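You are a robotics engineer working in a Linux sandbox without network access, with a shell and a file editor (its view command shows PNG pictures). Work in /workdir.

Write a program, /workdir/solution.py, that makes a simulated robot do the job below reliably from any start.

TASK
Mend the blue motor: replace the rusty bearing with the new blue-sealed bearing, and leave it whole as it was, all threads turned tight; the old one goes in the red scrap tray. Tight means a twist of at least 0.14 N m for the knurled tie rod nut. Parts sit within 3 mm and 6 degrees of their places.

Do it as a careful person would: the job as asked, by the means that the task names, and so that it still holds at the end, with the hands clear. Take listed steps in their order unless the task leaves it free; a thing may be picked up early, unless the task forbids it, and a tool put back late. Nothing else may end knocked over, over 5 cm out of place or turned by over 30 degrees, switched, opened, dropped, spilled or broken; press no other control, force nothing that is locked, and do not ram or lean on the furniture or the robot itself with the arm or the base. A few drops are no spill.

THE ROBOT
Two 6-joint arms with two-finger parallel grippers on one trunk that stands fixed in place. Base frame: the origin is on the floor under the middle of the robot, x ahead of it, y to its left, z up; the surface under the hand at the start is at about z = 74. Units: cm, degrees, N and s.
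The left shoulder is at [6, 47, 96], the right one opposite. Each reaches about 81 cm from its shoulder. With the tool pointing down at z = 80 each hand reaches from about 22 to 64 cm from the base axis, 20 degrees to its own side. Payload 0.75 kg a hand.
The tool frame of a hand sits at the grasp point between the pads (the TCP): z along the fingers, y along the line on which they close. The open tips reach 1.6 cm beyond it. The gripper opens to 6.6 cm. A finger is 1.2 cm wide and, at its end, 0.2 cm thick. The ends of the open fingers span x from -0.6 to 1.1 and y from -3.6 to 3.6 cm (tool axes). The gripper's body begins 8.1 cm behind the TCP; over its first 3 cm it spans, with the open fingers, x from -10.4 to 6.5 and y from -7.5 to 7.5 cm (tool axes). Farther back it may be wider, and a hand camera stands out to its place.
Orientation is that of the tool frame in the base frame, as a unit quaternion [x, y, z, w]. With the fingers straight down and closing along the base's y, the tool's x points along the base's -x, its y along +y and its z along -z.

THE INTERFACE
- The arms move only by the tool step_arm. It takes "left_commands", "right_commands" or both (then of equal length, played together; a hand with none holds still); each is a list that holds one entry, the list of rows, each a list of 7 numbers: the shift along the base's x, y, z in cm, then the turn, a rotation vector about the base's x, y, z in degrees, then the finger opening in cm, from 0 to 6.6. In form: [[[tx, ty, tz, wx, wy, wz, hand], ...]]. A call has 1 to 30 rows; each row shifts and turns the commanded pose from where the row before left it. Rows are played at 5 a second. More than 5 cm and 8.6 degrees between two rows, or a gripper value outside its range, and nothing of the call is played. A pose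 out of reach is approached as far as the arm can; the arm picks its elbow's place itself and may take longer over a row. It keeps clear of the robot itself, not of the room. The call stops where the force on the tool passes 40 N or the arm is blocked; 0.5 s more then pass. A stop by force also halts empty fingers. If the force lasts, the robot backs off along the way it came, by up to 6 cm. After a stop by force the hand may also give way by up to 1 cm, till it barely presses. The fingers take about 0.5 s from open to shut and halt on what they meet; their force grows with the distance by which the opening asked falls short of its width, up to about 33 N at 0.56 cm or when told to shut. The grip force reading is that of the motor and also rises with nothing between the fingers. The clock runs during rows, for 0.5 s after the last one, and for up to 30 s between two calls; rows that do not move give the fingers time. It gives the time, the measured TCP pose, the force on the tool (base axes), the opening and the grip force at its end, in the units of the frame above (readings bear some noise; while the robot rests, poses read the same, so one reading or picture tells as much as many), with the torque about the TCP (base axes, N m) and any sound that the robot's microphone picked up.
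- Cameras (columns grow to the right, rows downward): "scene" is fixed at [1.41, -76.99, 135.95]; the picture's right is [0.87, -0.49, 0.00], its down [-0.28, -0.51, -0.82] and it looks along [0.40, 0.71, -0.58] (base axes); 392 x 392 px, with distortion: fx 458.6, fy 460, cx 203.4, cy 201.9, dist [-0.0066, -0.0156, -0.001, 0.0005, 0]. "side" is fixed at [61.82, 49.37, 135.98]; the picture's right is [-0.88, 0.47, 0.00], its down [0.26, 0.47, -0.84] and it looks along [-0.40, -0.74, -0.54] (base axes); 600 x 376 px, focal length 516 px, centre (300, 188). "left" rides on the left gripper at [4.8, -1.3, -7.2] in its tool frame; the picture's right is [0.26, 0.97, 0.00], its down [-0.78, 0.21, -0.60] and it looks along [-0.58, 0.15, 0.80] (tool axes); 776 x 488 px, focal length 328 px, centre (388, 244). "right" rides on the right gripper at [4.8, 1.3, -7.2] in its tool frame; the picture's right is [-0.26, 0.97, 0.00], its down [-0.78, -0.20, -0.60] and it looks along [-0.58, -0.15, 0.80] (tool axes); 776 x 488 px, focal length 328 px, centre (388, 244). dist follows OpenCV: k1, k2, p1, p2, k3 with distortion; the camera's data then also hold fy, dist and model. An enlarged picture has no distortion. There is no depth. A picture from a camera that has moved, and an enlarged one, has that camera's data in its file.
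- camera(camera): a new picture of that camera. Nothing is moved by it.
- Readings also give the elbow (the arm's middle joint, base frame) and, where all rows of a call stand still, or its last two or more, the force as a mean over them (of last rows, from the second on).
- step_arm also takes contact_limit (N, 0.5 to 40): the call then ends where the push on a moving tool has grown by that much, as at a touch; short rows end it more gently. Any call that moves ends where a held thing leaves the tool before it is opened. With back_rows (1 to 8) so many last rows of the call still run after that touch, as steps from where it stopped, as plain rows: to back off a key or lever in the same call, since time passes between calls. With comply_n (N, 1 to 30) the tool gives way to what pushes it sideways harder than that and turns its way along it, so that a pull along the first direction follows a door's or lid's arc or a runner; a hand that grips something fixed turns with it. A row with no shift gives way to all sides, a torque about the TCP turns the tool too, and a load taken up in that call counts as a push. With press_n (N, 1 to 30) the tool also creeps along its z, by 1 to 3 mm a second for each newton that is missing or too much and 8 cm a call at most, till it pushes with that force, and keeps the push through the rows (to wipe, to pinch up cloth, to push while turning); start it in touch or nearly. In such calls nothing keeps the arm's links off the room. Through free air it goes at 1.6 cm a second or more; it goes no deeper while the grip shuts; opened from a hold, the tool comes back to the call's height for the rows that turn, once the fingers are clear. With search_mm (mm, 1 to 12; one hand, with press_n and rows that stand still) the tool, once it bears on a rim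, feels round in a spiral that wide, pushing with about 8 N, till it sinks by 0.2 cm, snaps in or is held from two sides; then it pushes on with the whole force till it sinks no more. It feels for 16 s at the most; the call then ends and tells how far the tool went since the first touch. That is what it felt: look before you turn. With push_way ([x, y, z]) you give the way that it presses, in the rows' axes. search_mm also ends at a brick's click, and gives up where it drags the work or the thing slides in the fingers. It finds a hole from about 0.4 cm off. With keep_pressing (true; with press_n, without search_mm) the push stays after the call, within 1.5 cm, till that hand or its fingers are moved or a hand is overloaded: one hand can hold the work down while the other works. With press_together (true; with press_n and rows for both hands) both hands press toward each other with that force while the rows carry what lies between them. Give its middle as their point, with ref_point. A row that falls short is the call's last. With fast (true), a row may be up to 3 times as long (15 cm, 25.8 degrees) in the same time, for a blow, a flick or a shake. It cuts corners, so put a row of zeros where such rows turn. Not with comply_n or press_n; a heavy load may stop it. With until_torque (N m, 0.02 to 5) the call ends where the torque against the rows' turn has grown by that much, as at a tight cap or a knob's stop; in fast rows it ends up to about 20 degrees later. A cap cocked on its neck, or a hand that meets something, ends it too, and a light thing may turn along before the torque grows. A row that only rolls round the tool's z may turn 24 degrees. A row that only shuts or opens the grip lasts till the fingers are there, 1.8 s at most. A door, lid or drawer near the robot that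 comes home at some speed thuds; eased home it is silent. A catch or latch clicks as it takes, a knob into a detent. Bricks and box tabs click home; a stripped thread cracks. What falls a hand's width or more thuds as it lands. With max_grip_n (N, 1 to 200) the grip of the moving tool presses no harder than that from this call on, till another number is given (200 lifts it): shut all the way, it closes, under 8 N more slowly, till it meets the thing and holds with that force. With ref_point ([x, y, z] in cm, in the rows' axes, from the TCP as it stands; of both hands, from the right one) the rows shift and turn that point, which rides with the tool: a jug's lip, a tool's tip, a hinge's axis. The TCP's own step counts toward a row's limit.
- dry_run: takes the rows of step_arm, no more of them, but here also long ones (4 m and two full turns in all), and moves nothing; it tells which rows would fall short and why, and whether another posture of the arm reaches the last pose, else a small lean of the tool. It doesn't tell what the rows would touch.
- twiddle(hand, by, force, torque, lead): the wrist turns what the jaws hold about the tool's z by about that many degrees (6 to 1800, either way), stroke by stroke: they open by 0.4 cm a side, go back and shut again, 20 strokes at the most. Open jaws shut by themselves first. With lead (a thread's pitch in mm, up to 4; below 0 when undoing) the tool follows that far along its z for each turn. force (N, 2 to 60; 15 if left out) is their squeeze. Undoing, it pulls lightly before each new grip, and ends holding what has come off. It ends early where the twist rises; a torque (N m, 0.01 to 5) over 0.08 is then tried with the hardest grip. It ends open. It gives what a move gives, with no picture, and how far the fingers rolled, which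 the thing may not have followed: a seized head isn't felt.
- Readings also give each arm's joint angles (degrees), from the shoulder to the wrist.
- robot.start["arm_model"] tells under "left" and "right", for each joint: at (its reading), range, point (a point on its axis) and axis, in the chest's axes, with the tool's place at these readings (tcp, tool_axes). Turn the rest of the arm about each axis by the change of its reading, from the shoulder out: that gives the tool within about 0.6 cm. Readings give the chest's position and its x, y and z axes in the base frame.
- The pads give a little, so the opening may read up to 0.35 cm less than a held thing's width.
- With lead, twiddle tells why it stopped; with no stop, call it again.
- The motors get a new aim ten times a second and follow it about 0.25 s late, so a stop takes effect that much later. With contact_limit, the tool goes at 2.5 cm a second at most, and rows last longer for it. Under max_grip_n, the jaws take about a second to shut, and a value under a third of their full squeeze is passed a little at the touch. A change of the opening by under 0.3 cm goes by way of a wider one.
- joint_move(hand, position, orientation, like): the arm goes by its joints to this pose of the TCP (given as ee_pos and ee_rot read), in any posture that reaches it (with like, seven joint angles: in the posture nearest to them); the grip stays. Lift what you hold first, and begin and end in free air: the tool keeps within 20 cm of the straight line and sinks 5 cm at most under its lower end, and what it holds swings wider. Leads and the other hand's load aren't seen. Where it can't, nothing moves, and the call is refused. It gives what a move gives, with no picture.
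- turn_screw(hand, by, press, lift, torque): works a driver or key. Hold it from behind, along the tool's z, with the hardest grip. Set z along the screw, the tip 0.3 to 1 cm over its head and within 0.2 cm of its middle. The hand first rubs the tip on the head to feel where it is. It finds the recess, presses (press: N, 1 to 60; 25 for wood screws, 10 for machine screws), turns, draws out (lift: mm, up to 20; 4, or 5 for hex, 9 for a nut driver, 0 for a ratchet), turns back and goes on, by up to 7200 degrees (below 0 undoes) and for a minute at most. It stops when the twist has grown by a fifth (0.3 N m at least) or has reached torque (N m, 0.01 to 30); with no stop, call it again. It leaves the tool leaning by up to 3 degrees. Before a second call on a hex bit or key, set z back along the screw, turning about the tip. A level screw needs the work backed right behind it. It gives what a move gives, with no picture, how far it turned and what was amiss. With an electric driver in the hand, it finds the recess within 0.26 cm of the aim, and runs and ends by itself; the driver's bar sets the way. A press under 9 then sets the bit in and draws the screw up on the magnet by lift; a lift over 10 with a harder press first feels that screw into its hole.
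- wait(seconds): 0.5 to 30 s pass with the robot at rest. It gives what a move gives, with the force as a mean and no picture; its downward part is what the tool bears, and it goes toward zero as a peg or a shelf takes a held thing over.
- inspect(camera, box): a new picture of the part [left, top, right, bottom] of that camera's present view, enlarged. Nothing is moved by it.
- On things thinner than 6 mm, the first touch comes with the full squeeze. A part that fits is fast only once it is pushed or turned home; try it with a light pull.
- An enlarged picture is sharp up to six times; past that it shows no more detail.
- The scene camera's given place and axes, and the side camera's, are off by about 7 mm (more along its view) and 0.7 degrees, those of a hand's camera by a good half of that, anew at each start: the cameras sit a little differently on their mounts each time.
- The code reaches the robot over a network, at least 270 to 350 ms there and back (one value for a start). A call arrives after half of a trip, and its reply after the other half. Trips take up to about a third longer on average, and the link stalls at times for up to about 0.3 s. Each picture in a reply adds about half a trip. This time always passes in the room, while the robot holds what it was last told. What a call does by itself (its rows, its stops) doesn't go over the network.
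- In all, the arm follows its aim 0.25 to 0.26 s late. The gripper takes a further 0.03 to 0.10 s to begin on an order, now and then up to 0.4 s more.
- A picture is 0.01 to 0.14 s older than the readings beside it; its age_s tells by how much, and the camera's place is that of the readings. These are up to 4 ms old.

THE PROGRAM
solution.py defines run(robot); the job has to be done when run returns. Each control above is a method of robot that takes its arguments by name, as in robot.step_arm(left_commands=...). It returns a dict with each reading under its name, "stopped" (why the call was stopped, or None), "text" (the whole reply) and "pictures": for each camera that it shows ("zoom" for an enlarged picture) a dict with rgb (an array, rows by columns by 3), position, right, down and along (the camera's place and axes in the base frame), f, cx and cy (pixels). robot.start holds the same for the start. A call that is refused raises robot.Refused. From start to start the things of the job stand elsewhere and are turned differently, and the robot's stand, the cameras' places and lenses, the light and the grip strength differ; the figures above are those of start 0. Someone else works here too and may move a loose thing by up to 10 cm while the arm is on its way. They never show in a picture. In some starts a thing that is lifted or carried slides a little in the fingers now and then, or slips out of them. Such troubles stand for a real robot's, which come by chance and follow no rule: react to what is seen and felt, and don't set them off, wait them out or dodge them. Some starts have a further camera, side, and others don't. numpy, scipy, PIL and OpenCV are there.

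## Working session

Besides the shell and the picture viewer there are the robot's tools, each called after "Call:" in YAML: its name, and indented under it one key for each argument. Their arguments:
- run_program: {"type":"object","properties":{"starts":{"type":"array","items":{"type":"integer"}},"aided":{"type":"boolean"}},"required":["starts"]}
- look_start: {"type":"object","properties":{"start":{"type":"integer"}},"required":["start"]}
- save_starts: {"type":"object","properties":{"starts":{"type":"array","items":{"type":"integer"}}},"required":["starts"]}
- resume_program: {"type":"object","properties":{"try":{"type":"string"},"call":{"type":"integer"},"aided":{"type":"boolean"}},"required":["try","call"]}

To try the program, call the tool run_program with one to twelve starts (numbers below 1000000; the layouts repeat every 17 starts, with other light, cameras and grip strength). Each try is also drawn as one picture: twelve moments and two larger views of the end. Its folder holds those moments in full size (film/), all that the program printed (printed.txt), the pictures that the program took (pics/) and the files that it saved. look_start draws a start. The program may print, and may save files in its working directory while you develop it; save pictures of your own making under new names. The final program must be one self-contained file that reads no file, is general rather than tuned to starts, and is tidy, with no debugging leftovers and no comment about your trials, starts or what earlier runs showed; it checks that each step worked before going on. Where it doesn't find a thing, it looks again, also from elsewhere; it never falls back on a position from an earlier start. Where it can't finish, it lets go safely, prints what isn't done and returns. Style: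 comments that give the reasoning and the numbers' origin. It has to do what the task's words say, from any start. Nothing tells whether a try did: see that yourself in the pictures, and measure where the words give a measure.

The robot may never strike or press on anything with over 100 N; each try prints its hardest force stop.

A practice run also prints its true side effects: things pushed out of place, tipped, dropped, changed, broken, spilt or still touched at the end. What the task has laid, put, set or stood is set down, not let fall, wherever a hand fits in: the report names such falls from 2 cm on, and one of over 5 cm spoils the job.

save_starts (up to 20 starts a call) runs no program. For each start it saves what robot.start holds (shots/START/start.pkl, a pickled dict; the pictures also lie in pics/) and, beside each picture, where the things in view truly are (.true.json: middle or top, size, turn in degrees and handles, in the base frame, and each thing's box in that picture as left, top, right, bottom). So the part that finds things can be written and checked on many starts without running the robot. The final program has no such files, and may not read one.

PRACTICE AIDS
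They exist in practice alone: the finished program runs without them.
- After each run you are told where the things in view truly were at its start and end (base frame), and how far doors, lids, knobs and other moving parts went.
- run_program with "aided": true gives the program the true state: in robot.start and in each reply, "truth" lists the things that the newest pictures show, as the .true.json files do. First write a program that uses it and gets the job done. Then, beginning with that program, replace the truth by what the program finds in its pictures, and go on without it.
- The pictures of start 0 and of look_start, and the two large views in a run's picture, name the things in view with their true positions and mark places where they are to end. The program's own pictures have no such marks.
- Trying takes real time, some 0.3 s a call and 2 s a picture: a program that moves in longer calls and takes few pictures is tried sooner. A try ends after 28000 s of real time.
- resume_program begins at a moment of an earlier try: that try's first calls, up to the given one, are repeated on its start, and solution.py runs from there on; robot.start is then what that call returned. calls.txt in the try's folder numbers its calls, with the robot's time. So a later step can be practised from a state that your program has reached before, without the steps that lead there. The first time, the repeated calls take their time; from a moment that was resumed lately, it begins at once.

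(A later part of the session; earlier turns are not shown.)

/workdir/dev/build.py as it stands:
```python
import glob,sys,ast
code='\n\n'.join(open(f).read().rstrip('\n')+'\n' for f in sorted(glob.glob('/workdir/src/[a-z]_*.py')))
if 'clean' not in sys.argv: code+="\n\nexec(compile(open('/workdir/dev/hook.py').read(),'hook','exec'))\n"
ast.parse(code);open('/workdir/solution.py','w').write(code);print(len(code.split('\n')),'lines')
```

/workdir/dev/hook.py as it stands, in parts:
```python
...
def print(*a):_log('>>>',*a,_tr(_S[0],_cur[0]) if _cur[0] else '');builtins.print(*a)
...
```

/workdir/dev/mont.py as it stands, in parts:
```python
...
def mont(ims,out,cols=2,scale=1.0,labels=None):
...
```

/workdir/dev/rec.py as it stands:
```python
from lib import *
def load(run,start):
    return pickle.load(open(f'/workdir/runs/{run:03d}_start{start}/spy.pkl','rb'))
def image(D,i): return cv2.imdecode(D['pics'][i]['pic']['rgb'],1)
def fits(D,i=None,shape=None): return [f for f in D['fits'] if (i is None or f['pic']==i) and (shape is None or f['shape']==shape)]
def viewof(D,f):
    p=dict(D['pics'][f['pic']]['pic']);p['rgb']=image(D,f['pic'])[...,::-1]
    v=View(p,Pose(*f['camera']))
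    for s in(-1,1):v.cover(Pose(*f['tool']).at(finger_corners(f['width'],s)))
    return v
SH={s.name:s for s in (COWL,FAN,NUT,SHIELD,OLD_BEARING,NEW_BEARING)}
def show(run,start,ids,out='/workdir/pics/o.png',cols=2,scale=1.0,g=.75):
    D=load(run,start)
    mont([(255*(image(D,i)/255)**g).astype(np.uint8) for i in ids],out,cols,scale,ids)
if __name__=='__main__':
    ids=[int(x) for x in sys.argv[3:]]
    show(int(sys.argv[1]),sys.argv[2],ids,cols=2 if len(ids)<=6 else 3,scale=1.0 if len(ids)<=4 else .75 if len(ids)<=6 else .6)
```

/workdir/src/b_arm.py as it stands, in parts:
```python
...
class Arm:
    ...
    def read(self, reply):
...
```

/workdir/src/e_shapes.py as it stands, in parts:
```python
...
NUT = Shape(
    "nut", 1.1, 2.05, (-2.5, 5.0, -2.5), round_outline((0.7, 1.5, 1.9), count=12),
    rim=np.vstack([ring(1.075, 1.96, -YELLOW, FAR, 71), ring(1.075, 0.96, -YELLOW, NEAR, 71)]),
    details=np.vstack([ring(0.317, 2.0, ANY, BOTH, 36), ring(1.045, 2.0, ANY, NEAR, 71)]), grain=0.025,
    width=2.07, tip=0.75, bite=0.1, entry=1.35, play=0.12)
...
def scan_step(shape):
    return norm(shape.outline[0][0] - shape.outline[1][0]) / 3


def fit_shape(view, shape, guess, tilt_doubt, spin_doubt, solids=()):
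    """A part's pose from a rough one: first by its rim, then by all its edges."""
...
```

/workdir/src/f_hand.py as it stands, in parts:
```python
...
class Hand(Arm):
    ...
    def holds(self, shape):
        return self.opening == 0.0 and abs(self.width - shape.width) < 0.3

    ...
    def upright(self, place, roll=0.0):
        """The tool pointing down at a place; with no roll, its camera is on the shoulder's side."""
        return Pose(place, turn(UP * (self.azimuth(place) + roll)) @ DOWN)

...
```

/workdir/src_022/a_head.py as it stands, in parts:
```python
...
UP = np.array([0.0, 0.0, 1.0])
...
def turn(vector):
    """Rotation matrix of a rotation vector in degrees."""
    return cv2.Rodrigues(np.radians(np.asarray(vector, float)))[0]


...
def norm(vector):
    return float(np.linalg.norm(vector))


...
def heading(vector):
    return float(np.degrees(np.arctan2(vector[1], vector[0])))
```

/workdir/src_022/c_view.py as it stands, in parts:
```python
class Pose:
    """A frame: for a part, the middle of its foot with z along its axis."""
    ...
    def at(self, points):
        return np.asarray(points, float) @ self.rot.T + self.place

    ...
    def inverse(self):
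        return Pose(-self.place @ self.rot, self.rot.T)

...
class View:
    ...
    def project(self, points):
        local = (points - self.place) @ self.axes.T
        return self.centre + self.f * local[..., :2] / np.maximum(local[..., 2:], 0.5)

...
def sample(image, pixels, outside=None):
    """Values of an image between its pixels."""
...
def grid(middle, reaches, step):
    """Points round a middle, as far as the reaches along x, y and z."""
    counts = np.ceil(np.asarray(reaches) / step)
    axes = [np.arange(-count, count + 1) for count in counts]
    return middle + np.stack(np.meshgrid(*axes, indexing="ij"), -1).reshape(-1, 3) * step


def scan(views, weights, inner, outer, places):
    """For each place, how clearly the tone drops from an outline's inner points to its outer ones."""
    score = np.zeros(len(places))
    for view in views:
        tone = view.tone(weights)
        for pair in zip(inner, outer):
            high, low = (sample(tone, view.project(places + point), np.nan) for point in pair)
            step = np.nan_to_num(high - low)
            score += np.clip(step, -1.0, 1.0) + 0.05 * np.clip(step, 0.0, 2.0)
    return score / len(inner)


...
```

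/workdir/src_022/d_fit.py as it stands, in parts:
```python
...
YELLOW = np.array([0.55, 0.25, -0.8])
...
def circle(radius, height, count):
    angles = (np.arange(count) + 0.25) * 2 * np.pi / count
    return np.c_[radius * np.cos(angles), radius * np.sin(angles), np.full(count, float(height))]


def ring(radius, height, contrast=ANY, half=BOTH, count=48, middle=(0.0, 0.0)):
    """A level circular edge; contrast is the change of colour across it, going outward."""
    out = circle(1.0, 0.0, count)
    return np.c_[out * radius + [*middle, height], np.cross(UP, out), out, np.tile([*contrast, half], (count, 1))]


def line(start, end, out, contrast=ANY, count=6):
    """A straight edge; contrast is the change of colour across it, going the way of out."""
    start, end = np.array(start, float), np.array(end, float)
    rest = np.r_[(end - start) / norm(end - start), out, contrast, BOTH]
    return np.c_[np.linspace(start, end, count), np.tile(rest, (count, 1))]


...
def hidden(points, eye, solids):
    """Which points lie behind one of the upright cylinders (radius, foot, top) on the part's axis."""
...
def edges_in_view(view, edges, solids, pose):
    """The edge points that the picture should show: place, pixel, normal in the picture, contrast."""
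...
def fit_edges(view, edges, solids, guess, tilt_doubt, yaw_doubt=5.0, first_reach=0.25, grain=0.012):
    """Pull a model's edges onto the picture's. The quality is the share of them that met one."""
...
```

```bash
cd /workdir && python3 - <<'E'
import glob,re,pickle,numpy as np
# in-hand slide from truth: hand z minus part z over each hold
NM=['cowl','cream fan','nut','shield','rusty','sealed']
W={'cowl':3.28,'cream fan':2.23,'nut':2.07,'shield':4.12,'rusty':3.04,'sealed':3.04}
tot={}
for d in sorted(glob.glob('runs/02[1234]_start*')):
    D=pickle.load(open(d+'/spy.pkl','rb'));holds=[];cur=None
    for c in D['calls']:
        if c['name']!='step_arm':continue
        side='left' if 'left_commands' in c['k'] else 'right';r=c['r'];p=np.array(r[side+'_ee_pos']);w=r[side+'_gripper_width'];shut=c['k'][side+'_commands'][0][-1][6]==0
        if not shut:cur=None;continue
        if cur is None:
            T=[t for t in r['truth'] if 'centre' in t and any(n in t['name'] and abs(w-W[n])<.25 for n in NM) and np.linalg.norm((np.array(t['centre'])-p)[:2])<2 and 0<p[2]-t['centre'][2]<5.5]
            if not T:continue
            t=min(T,key=lambda t:p[2]-t['centre'][2]);cur=dict(name=t['name'],z0=t['centre'][2],rows=[],n=c['n'],t0=r['clock']);holds.append(cur)
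        T=[t for t in r['truth'] if t['name']==cur['name'] and 'centre' in t]
        if w<.5:cur['rows'].append((r['clock']-cur['t0'],np.nan,np.nan,p));cur['lost']=1;cur=None;continue
        if T:
            t=min(T,key=lambda t:np.linalg.norm(np.array(t['centre'])-p));cur['rows'].append((r['clock']-cur['t0'],t['centre'][2]-cur['z0'],p[2]-t['centre'][2],p))
    out=[]
    for h in holds:
        R=h['rows'];up=np.nanmax([x[1] for x in R])
        if up<1 and not h.get('lost'):continue
        k=h['name'].split()[-1];tot.setdefault(k,[0,0])[0]+=1
        rel=[x[2]-R[0][2] for x in R if x[1]>1]
        if h.get('lost') and R[-1][3][2]-R[0][3][2]>2:tot[k][1]+=1;out.append(f"{k} LOST d{(R[-1][3]-R[0][3]).round(1)} t{R[-1][0]:.0f} prev{np.round(rel,1)}")
        elif rel and max(rel)>.45:out.append(f"{k} slid {np.round(rel[:8],1)}")
    if out:print(d[5:],out)
print(tot)
E
```

```text
021_start1 ['nut LOST d[ 0.2 -0.   5.5] t6 prev[0.]', 'nut LOST d[0.3 0.1 5.8] t6 prev[ 0. -0.]']
021_start14 ['nut slid [-0.  -0.1  0.1  0.   0.3  0.3  0.2  0.2]']
021_start3 ['shield LOST d[ 0.2 -0.1  6.6] t4 prev[]']
021_start9 ['nut LOST d[ 0.1 -0.3  2.5] t4 prev[]']
022_start0 ['shield slid [-0.   0.   0.4  0.5  0.4  0.5  0.4  0.4]', 'nut LOST d[ 0.1 -0.1  9.4] t4 prev[0.1]']
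022_start15 ['nut slid [-0.   0.   0.4  0.4  0.5  0.5  0.5  0.4]']
023_start12 ['nut slid [0.  0.3 0.6 0.6 0.5 0.6 0.6 0.5]']
024_start19 ['cowl slid [0.  0.6]']
{'cowl': [67, 0], 'fan': [67, 0], 'nut': [129, 4], 'shield': [43, 1], 'bearing': [42, 0]}
```

```bash
cd /workdir/dev && cat > fell.py <<'E'
from rec import *
import glob
def cases(shape=None,runs=(24,)):
    for run in runs:
        for d in sorted(glob.glob(f'/workdir/runs/{run:03d}_start*')):
            st=int(d.split('start')[1]);D=load(run,st)
            for f in D['fits']:
                if f['args'] and f['args'][0]=='fell' and (shape is None or f['shape'] in shape):yield st,D,f
if __name__=='__main__':
    ims=[];labs=[];last=None;k=0
    for st,D,f in cases(sys.argv[1].split(',')):
        k=k+1 if last==(st,f['shape']) else 0;last=(st,f['shape'])
        if k==int(sys.argv[2]):ims.append((255*(image(D,f['pic'])/255)**.8).astype(np.uint8));labs.append(f"{st} p{f['pic']} t{f['args'][1]['tilt']}")
    mont(ims,'/workdir/pics/o.png',4,.5,labs)
E
python3 fell.py nut 1; cp ../pics/o.png ../pics/o2.png; python3 fell.py fan,cowl 0
```

```text
(no output)
```

View /workdir/pics/o2.png

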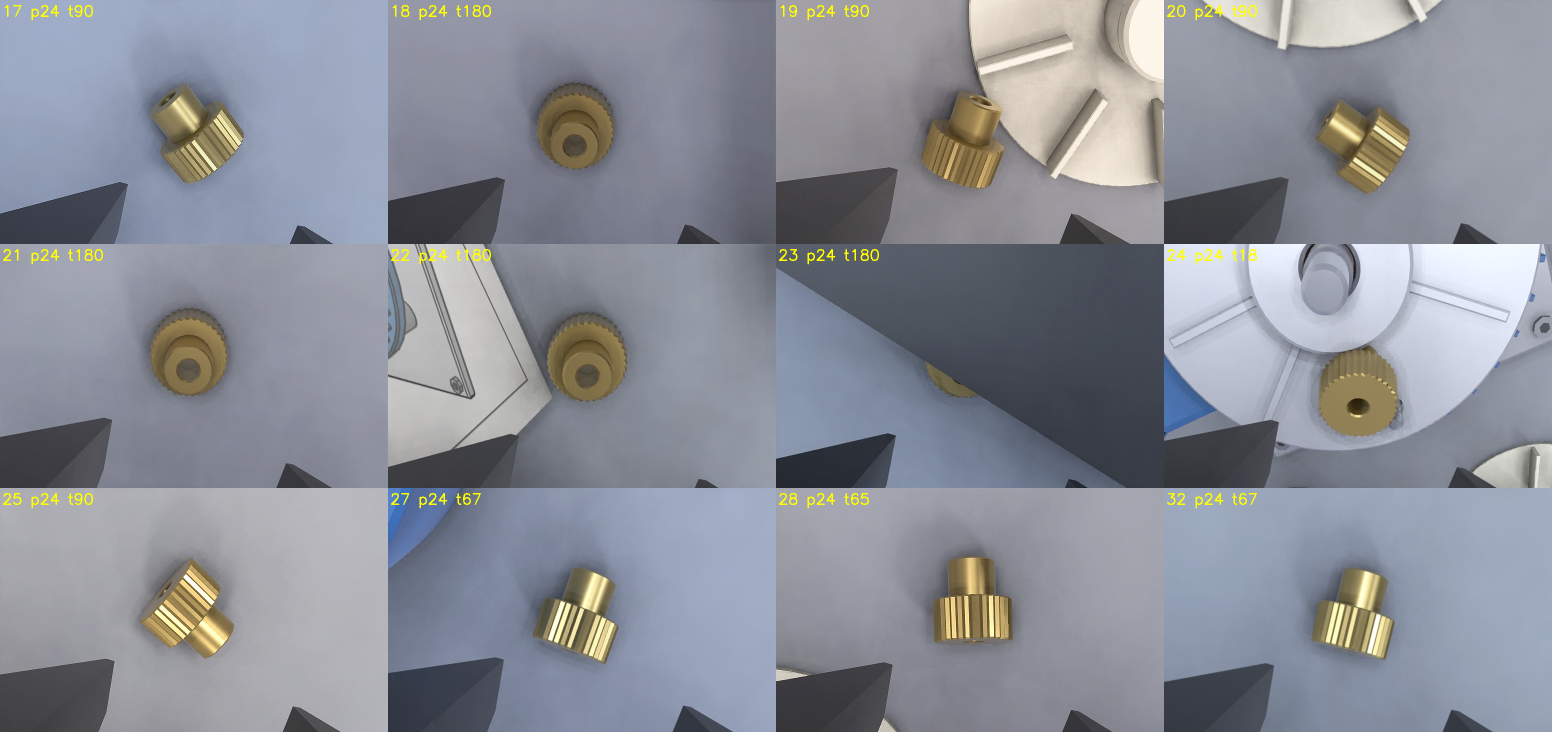

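View /workdir/pics/o.png

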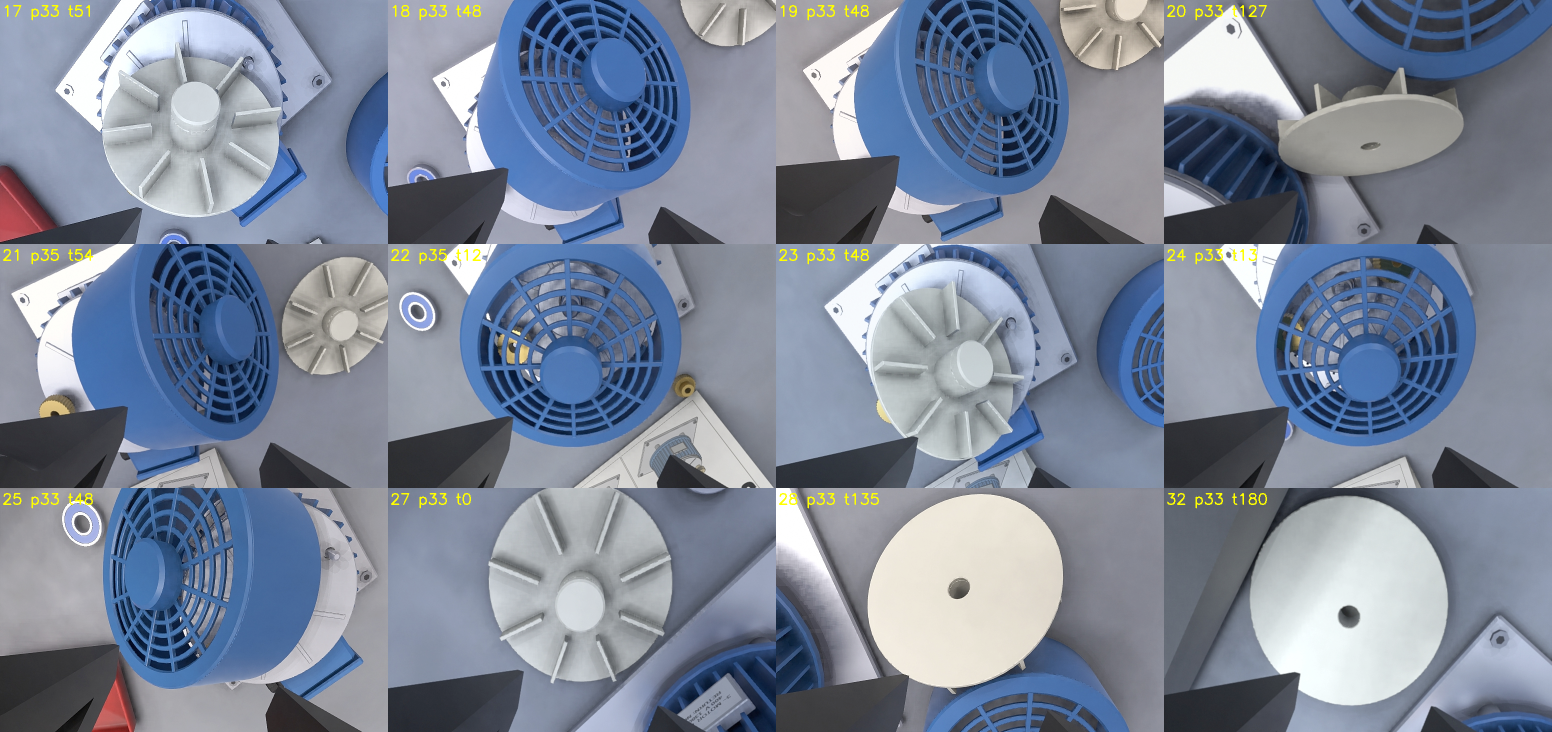

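```bash
cd /workdir && cat dev/lib.py | head -40; python3 - <<'E'
def sub(f,a,b):
    s=open(f).read();assert a in s,(f,a);open(f,'w').write(s.replace(a,b,1))
sub('src/c_view.py','''    score = np.zeros(len(places))
    for view in views:
        tone = view.tone(weights)
        for pair in zip(inner, outer):
            high, low = (sample(tone, view.project(places + point), np.nan) for point in pair)
''','''    score = np.zeros(len(places))
    for view in views:
        tone = view.tone(weights)
        for pair in zip(inner, outer):
            high, low = (sample(tone, view.project(places + point), np.nan) for point in pair)
''')
open('src/e_shapes.py','a').write('''

NUT_BODY = ((0.63, 0.0, 1.0), (1.07, 1.0, 2.0))


def nut_edges(view, pose):
    """The edges of a nut that lies any way round, and which of them make its outline in this picture."""
    eye, edges = pose.inverse().at(view.place), [ring(0.317, height, count=16) for height in (0.0, 2.0)]
    for radius, foot, top in NUT_BODY:
        for height, way in ((foot, -1.0), (top, 1.0)):
            edges.append(ring(radius, height, count=int(45 * radius)))
            edges[-1][:, 8] = way
        for side in (-1, 1):
            out = turn(UP * (heading(eye) + side * np.degrees(np.arccos(min(1.0, radius / norm(eye[:2]))))))[:, 0]
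            edges.append(line(radius * out + UP * (foot + 0.1), radius * out + UP * (top - 0.1), out, count=8))
    edges = np.vstack(edges)
    solids = [(radius - 0.04, foot, top) for radius, foot, top in NUT_BODY]
    edges = edges[~hidden(edges[:, :3], eye, solids)]
    outline = ~hidden(2 * (edges[:, :3] + 0.05 * edges[:, 6:9]) - eye, eye, NUT_BODY)
    edges[outline, 9:12] = -YELLOW
    return edges, outline


def fit_tilted(view, shape, pose):
    """A part's pose from a rough one, where it need not be upright."""
    if shape is not NUT:
        pose = fit_shape(view, shape, pose, 10.0, 0.0)
        return fit_shape(view, shape, pose, 5.0, 180.0)
    for reach in (0.45, 0.25, 0.15):
        pose = fit_edges(view, nut_edges(view, pose)[0], (), pose, 12.0, 12.0, reach, shape.grain)
    return pose


def fit_fallen(view, shape, middles):
    """The pose of a part that may have fallen over, with its middle near one of these places."""
    guesses = []
    for tilt in (0, 30, 66, 90, 135, 180) if shape is NUT else (0, 15, 32, 50):
        for way in np.arange(0.0, 360.0, 24.0) if tilt % 180 else [0.0]:
            rot = turn(turn(UP * way) @ [0.0, tilt, 0.0])
            foot = -rot[:, 2] * shape.height / 2
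            inner, outer = (points @ rot.T for points in shape.outline)
            if shape is NUT:
                edges, outline = nut_edges(view, Pose(middles.mean(axis=0) + foot, rot))
                points = edges[outline][::4, :3] @ rot.T
                inner, outer = (share * (points + foot) - foot for share in (0.75, 1.3))
            score = scan([view], shape.tone, inner, outer, middles + foot)
            guesses.append(Pose(middles[np.argmax(score)] + foot, rot, score.max()))
    guesses.sort(key=lambda pose: -pose.quality)
    return max((fit_tilted(view, shape, guess) for guess in guesses[:16]), key=lambda pose: pose.quality)
''')
E
python3 dev/build.py clean; cat > dev/f1.py <<'E'
from fell import *
import time
ims=[];labs=[];rng=np.random.default_rng(0)
for st,D,f in cases(sys.argv[1].split(',')):
    S=SH[f['shape']];T=f['args'][1];v=viewof(D,f);c=np.array(T['centre']);t0=time.time()
    R=[1.0,1.0,.6] if S is NUT else [4,4,2]
    p=fit_fallen(v,S,grid(c+rng.normal(0,.3,3),R,scan_step(S)))
    m=p.at([0,0,S.height/2])
    print(st,f['pic'],S.name,'T',T['tilt'],'fit %.0f'%p.tilt(),'way %.0f'%heading(p.rot[:,2]),'d',(m-c).round(1),'q%.2f'%p.quality,'%.1fs'%(time.time()-t0))
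    im=image(D,f['pic'])
    E_=nut_edges(v,p)[0] if S is NUT else np.vstack([S.rim,S.details])
    for px in edges_in_view(v,E_,S.solids,p)[1]:cv2.circle(im,tuple(int(x) for x in px),2,(0,0,255),-1)
    ims.append(im);labs.append(f"{st} p{f['pic']}")
mont(ims[int(sys.argv[2])::4],'/workdir/pics/o.png',4,.5,labs[int(sys.argv[2])::4])
E
cd dev; python3 f1.py nut 0
```

```text
import sys,pickle,glob
sys.path.insert(0,'/workdir/dev')
for _f in sorted(glob.glob('/workdir/src/[a-h]_*.py')): exec(compile(open(_f).read(),_f,'exec'))
from mont import mont
np.set_printoptions(suppress=True,precision=2,linewidth=200)
def oldpics(run):
    L=pickle.load(open(glob.glob(f'/workdir/runs/{run:03d}_start2/log.pkl')[0],'rb'))
    if run==3: return [dict(pic=r['pictures']['left'],cam='left',truth=None) for r in L]
    return [l for l in L if 'pic' in l]
def bgr(v,g=.75): return (255*np.clip(v.rgb[...,::-1]/255,0,1)**g).astype(np.uint8).copy()
CAM0=np.array([4.84,-1.32,-7.26])
_st=pickle.load(open('/workdir/shots/2/start.pkl','rb'));_v=View(_st['pictures']['left']);_R=Rotation.from_quat(_st['left_ee_rot']).as_matrix()
CP=_R.T@(_v.place-_st['left_ee_pos']);CA=_v.axes@_R
E2=turn([2,-1.5,-.9]).T
def view2(l,off=(.1,.59,-.37),E=E2):
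    v=View(l['pic']);R=Rotation.from_matrix(v.axes.T@CA).as_matrix();t=v.place-R@CP
    v.place=t+E@R@(CP+off);v.axes=v.axes@E.T;v.tcp=t;v.tool=E@R
    w=l['last']['left_gripper_width'] if 'last' in l else 6.6
    m=np.ones(v.open.shape,np.uint8)
    for sg in(-1,1):
        P=np.array([[x,sg*(w/2+y),z] for x,y,z in[(.9,-.03,1.66),(-.17,-.03,1.66),(.9,.28,1.66),(-.17,.28,1.66),(1.9,.3,-3),(-1.75,.3,-3),(1.9,2.3,-3),(-1.75,2.3,-3)]])
        cv2.fillConvexPoly(m,cv2.convexHull(v.project(finger_corners(w,sg)@v.tool.T+t).astype(np.int32)),0)
    v.open=m.astype(np.float32);return v
def overlay(v,edges,solids,pose,crop=True,size=620):
    im=bgr(v);_,u,n,_=edges_in_view(v,edges,solids,pose)
    allu=v.project(pose.at(edges[:,:3]));c=(allu.min(0)+allu.max(0))/2;h=(allu.max(0)-allu.min(0)).max()*.56
    k=size/2/h;M=np.array([[k,0,size/2-k*c[0]+k*.5-.5],[0,k,size/2-k*c[1]+k*.5-.5]])
    im=cv2.warpAffine(im,M,(size,size),flags=cv2.INTER_CUBIC)
    for p in u:cv2.circle(im,tuple(int(round(x*8)) for x in((p-c)*k+size/2-.5)),8,(0,0,255),-1,cv2.LINE_AA,3)
    return im
OFF=np.array([.15,0,-.15])
1335 lines
17 23 nut T 90 fit 99 way 124 d [ 0.3 -0.1 -0.4] q0.62 2.0s
17 24 nut T 90 fit 25 way -86 d [-0.1  0.3 -0.2] q0.62 2.0s
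17 25 nut T 90 fit 98 way 132 d [ 0.1 -0.2 -0. ] q0.58 2.5s
17 26 nut T 90 fit 112 way 138 d [0.2 0.2 0.6] q0.71 2.6s
18 23 nut T 180 fit 178 way -174 d [ 0.4  0.  -0.2] q0.91 2.2s
18 24 nut T 180 fit 178 way -147 d [ 0.3  0.  -0. ] q0.93 2.3s
18 25 nut T 180 fit 18 way 76 d [ 0.1 -0.5 -1.5] q0.89 2.3s
18 26 nut T 180 fit 180 way 34 d [ 0.2 -0.2 -0.1] q0.91 1.9s
19 23 nut T 90 fit 90 way 78 d [-0.1  0.1  0.5] q0.78 2.0s
19 24 nut T 90 fit 87 way 78 d [0.1 0.1 0.3] q0.86 1.6s
19 25 nut T 90 fit 89 way 78 d [-0.   0.3  0.4] q0.93 2.0s
19 26 nut T 90 fit 90 way 77 d [-0.   0.2  0.3] q0.94 2.2s
20 23 nut T 90 fit 90 way 144 d [-0.1  0.3  0.4] q0.91 2.0s
20 24 nut T 90 fit 65 way 152 d [-0.1  0.3  0.2] q0.74 2.2s
20 25 nut T 90 fit 90 way 144 d [0.1 0.5 0.5] q0.84 2.3s
20 26 nut T 90 fit 90 way 144 d [0.1 0.4 0.4] q0.84 2.6s
21 23 nut T 180 fit 18 way 127 d [ 0.4 -0.8 -1.7] q0.91 2.3s
21 24 nut T 180 fit 178 way -140 d [-0.  -0.5 -0.1] q0.87 2.3s
21 25 nut T 180 fit 179 way 87 d [-0.  -0.5 -0.2] q0.93 2.3s
21 26 nut T 180 fit 179 way 44 d [-0.1 -0.5 -0.1] q0.93 2.5s
22 23 nut T 180 fit 17 way 141 d [ 0.2 -0.5 -1.2] q0.92 2.3s
22 24 nut T 180 fit 179 way -155 d [-0.2 -0.3  0.1] q0.90 1.6s
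22 25 nut T 180 fit 179 way 75 d [-0.1 -0.3  0.1] q0.93 1.4s
22 26 nut T 180 fit 179 way 52 d [-0.1 -0.3  0. ] q0.89 1.6s
23 23 nut T 180 fit 18 way 145 d [ 0.2 -0.7 -1.8] q0.83 1.5s
23 24 nut T 180 fit 21 way -153 d [-0.2 -0.4 -0.3] q0.46 1.5s
23 25 nut T 180 fit 26 way -141 d [-0.5  0.6  0.7] q0.15 1.4s
23 26 nut T 180 fit 26 way 144 d [-0.4  1.   0.6] q0.16 1.7s
24 23 nut T 18 fit 19 way 66 d [0.1 0.3 0.1] q0.99 2.0s
24 24 nut T 18 fit 18 way 66 d [0.1 0.2 0.2] q0.88 2.4s
24 25 nut T 18 fit 13 way 56 d [ 0.1  0.3 -0. ] q0.99 2.7s
24 26 nut T 18 fit 15 way 45 d [ 0.   0.3 -0. ] q0.98 2.6s
25 23 nut T 90 fit 81 way -11 d [ 0.1 -0.1  0.4] q0.66 2.3s
25 24 nut T 90 fit 108 way -5 d [ 0.1 -0.2  0.7] q0.69 2.2s
25 25 nut T 90 fit 77 way -6 d [0.2 0.1 0.4] q0.57 2.3s
25 26 nut T 90 fit 87 way -8 d [0.1 0.2 0.3] q0.80 2.5s
27 23 nut T 67 fit 67 way 66 d [-0.  -0.   0.5] q0.93 2.4s
27 24 nut T 67 fit 70 way 66 d [-0.  -0.2  0.4] q0.77 2.4s
27 25 nut T 67 fit 67 way 66 d [0.1 0.  0.3] q0.95 2.1s
27 26 nut T 67 fit 67 way 66 d [0.1 0.  0.2] q0.96 2.4s
28 23 nut T 65 fit 65 way 71 d [-0.2 -0.3  0.4] q0.92 2.2s
28 24 nut T 65 fit 70 way 71 d [-0.2 -0.5  0.3] q0.69 2.0s
28 25 nut T 65 fit 65 way 71 d [ 0.  -0.3  0.2] q0.95 1.9s
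28 26 nut T 65 fit 65 way 72 d [ 0.  -0.2  0.2] q0.93 2.4s
32 23 nut T 67 fit 67 way 79 d [-0.1 -0.1  0.4] q0.90 2.0s
32 24 nut T 67 fit 69 way 79 d [ 0.  -0.3  0.4] q0.81 2.2s
32 25 nut T 67 fit 67 way 79 d [ 0.1 -0.1  0.2] q0.95 2.1s
32 26 nut T 67 fit 67 way 79 d [ 0.1 -0.   0.1] q0.95 2.3s
```

View /workdir/pics/o.png

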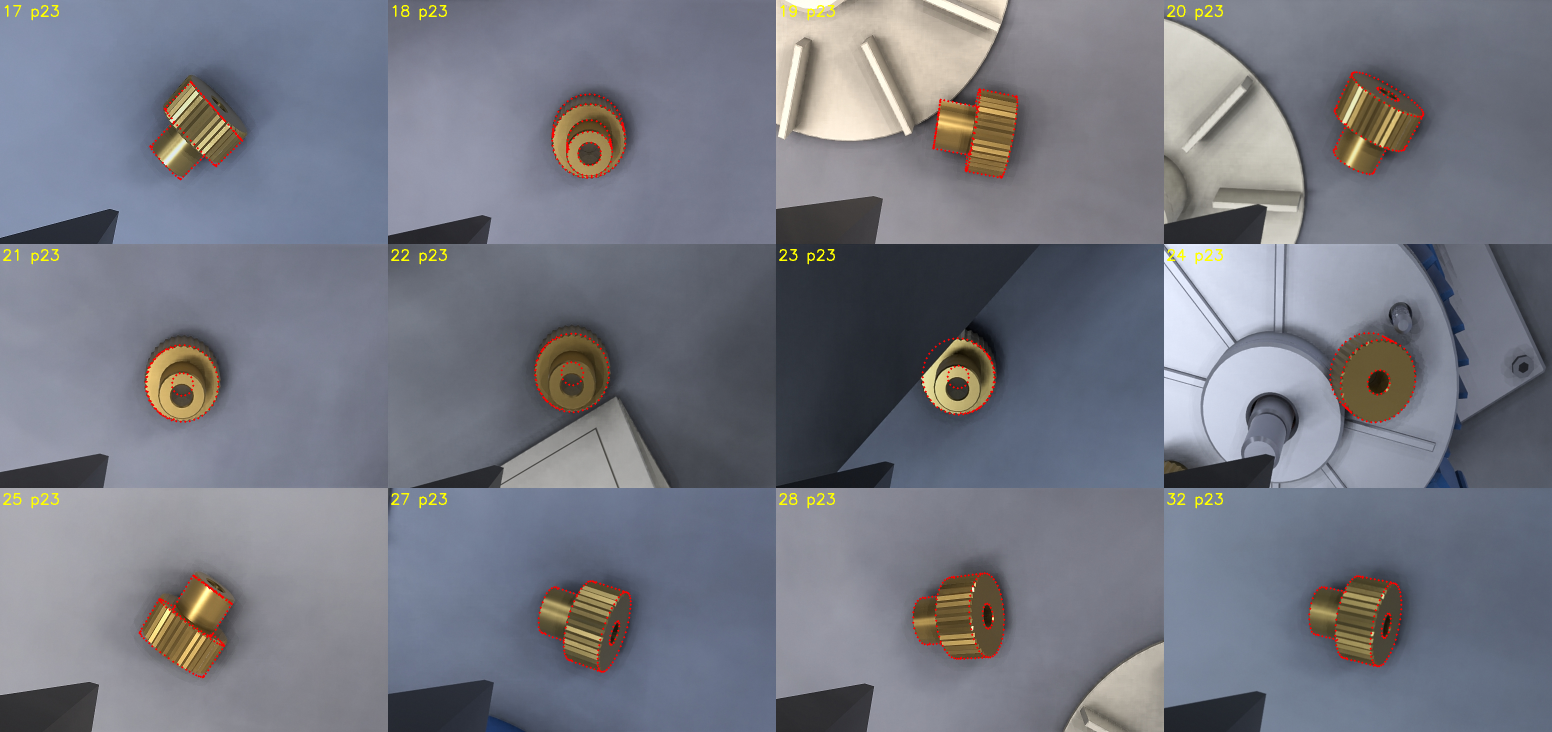

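```bash
cd /workdir && python3 - <<'E'
s=open('src/e_shapes.py').read()
s=s[:s.index('NUT_BODY = ')]+'''NUT_BODY = ((0.63, 0.0, 1.0), (1.07, 1.0, 2.0))
NUT_TILTS, ANY_TILTS = (0.0, 66.0, 90.0, 180.0), (0.0, 15.0, 32.0, 50.0)


def nut_edges(view, pose):
    """The edges that this picture shows of a nut that lies any way round."""
    eye, edges = pose.inverse().at(view.place), [ring(0.317, height, count=16) for height in (0.0, 2.0)]
    for radius, foot, top in NUT_BODY:
        for height, way in ((foot, -1.0), (top, 1.0)):
            edges.append(ring(radius, height, count=int(45 * radius)))
            edges[-1][:, 8] = way
        for side in (-1, 1):
            out = turn(UP * (heading(eye) + side * np.degrees(np.arccos(min(1.0, radius / norm(eye[:2]))))))[:, 0]
            edges.append(line(radius * out + UP * (foot + 0.1), radius * out + UP * (top - 0.1), out, count=8))
    edges = np.vstack(edges)
    return edges[~hidden(edges[:, :3], eye, [(radius - 0.04, foot, top) for radius, foot, top in NUT_BODY])]


def fit_tilted(view, shape, pose, tilt_doubt):
    """A part's pose from a rough one, where it need not be upright."""
    if shape is not NUT:
        return fit_shape(view, shape, fit_shape(view, shape, pose, tilt_doubt, 0.0), tilt_doubt / 2, 180.0)
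    for reach in (0.4, 0.2, 0.15):
        pose = fit_edges(view, nut_edges(view, pose), (), pose, tilt_doubt, 12.0, reach, shape.grain)
    return pose


def fit_fallen(view, shape, middles, tilts, tilt_doubt):
    """The pose of a part that may have fallen over, with its middle near one of these places."""
    guesses = []
    for tilt in tilts:
        tries = []
        for way in np.arange(0.0, 360.0, 20.0) if tilt % 180 else [0.0]:
            rot = turn(turn(UP * way) @ [0.0, tilt, 0.0])
            foot = -rot[:, 2] * shape.height / 2
            inner, outer = (points @ rot.T for points in shape.outline)
            if shape is NUT:
                pose = Pose(middles.mean(axis=0) + foot, rot)
                edges, eye = nut_edges(view, pose), pose.inverse().at(view.place)
                beyond = 2 * (edges[:, :3] + 0.05 * edges[:, 6:9]) - eye
                outline = edges[~hidden(beyond, eye, NUT_BODY)][::4, :3] @ rot.T + foot
                inner, outer = 0.75 * outline - foot, 1.3 * outline - foot
            score = scan([view], shape.tone, inner, outer, middles + foot)
            tries.append(Pose(middles[np.argmax(score)] + foot, rot, score.max()))
        guesses += sorted(tries, key=lambda pose: -pose.quality)[:5]
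    return max((fit_tilted(view, shape, guess, tilt_doubt) for guess in guesses), key=lambda pose: pose.quality)
'''
open('src/e_shapes.py','w').write(s)
E
cat > dev/f1.py <<'E'
from fell import *
import time
ims=[];labs=[];rng=np.random.default_rng(0);last=None
for st,D,f in cases(sys.argv[1].split(',')):
    S=SH[f['shape']];T=f['args'][1];v=viewof(D,f);c=np.array(T['centre']);t0=time.time()
    if S is not NUT and T['tilt']>90:continue
    R=[1.0,1.0,.5] if S is NUT else [4,4,2]
    tl,td=(NUT_TILTS,1.0) if S is NUT and c[2]<80 else (ANY_TILTS+(NUT_TILTS[1:] if S is NUT else()),10.)
    p=fit_fallen(v,S,grid(c+rng.normal(0,.3,3),R,scan_step(S)),tl,td)
    m=p.at([0,0,S.height/2])
    if last!=(st,S):print('\n',st,S.name,'T',T['tilt'],'%.1fs'%(time.time()-t0),end=': ')
    last=(st,S);print('%.0f/%.0f'%(p.tilt(),heading(p.rot[:,2])),'d%.1f'%norm(m-c),'q%.2f'%p.quality,end=' | ')
    im=image(D,f['pic'])
    E_=nut_edges(v,p) if S is NUT else np.vstack([S.rim,S.details])
    for px in edges_in_view(v,E_,S.solids,p)[1]:cv2.circle(im,tuple(int(x) for x in px),2,(0,0,255),-1)
    ims.append(im);labs.append(f"{st} p{f['pic']}")
mont(ims[int(sys.argv[2])::4],'/workdir/pics/o.png',4,.5,labs[int(sys.argv[2])::4])
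E
cd dev; python3 f1.py nut 0;python3 f1.py fan,cowl 0
```

```text
 17 nut T 90 1.2s: 89/129 d0.5 q0.93 | 90/129 d0.5 q0.89 | 89/129 d0.4 q0.96 | 89/128 d0.3 q0.94 | 
 18 nut T 180 1.1s: 0/159 d1.6 q0.88 | 179/-139 d0.3 q0.89 | 180/-119 d0.6 q0.89 | 180/-164 d0.4 q0.86 | 
 19 nut T 90 1.2s: 90/78 d0.5 q0.84 | 89/78 d0.4 q0.85 | 90/78 d0.3 q0.89 | 66/77 d0.1 q0.67 | 
 20 nut T 90 1.4s: 89/144 d0.6 q0.91 | 90/143 d0.4 q0.86 | 90/144 d0.5 q0.86 | 89/144 d0.4 q0.91 | 
 21 nut T 180 1.5s: 180/-147 d0.9 q0.89 | 179/-126 d0.5 q0.85 | 180/-129 d0.8 q0.90 | 180/-65 d0.7 q0.84 | 
 22 nut T 180 1.5s: 179/42 d0.3 q0.86 | 179/-151 d0.5 q0.90 | 180/-42 d0.6 q0.89 | 179/28 d0.5 q0.86 | 
 23 nut T 180 1.0s: 180/170 d0.8 q0.76 | 90/-103 d0.5 q0.23 | 69/2 d1.2 q0.45 | 90/-88 d1.1 q0.11 | 
 24 nut T 18 3.2s: 19/57 d0.3 q0.93 | 18/67 d0.3 q0.91 | 18/64 d0.3 q0.98 | 22/63 d0.3 q0.96 | 
 25 nut T 90 1.0s: 90/-10 d0.5 q0.83 | 89/-10 d0.5 q0.91 | 90/-11 d0.4 q0.84 | 91/-11 d0.4 q0.85 | 
 27 nut T 67 1.1s: 67/66 d0.5 q0.91 | 67/66 d0.4 q0.83 | 67/66 d0.3 q0.96 | 67/66 d0.2 q0.97 | 
 28 nut T 65 1.0s: 65/71 d0.5 q0.92 | 67/71 d0.5 q0.70 | 65/72 d0.4 q0.95 | 66/72 d0.3 q0.95 | 
 32 nut T 67 1.4s: 67/79 d0.4 q0.90 | 68/79 d0.4 q0.87 | 67/79 d0.3 q0.94 | 67/79 d0.2 q0.98 | 
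 17 fan T 51 3.7s: 51/133 d0.2 q0.79 | 3/-112 d1.6 q0.30 | 51/133 d0.2 q0.66 | 51/132 d0.2 q0.69 | 
 18 cowl T 48 3.5s: 48/119 d0.4 q0.90 | 48/119 d0.3 q0.85 | 48/119 d0.3 q0.88 | 48/119 d0.3 q0.90 | 
 19 cowl T 48 3.5s: 48/101 d0.1 q0.88 | 47/102 d0.2 q0.83 | 8/-129 d0.7 q0.14 | 51/80 d2.4 q0.16 | 
 21 cowl T 54 2.3s: 54/98 d0.3 q0.86 | 54/98 d0.4 q0.75 | 39/65 d1.7 q0.13 | 54/98 d0.4 q0.87 | 
 22 cowl T 12 2.5s: 12/-32 d0.7 q0.87 | 13/-33 d0.7 q0.92 | 12/-31 d0.6 q0.80 | 12/-30 d0.7 q0.80 | 
 23 fan T 48 3.5s: 48/98 d0.5 q0.83 | 47/98 d0.6 q0.75 | 48/98 d0.6 q0.76 | 48/98 d0.6 q0.80 | 
 24 cowl T 13 2.8s: 13/-11 d0.3 q0.87 | 13/-11 d0.3 q0.90 | 13/-11 d0.3 q0.76 | 13/-11 d0.3 q0.80 | 
 25 cowl T 48 2.9s: 48/-150 d0.4 q0.87 | 48/-150 d0.4 q0.90 | 48/-150 d0.3 q0.80 | 48/-150 d0.3 q0.79 | 
 27 fan T 0 3.1s: 0/-32 d0.2 q0.85 | 0/77 d0.3 q0.93 | 1/173 d0.2 q0.90 | 1/169 d0.1 q0.85 | 
```

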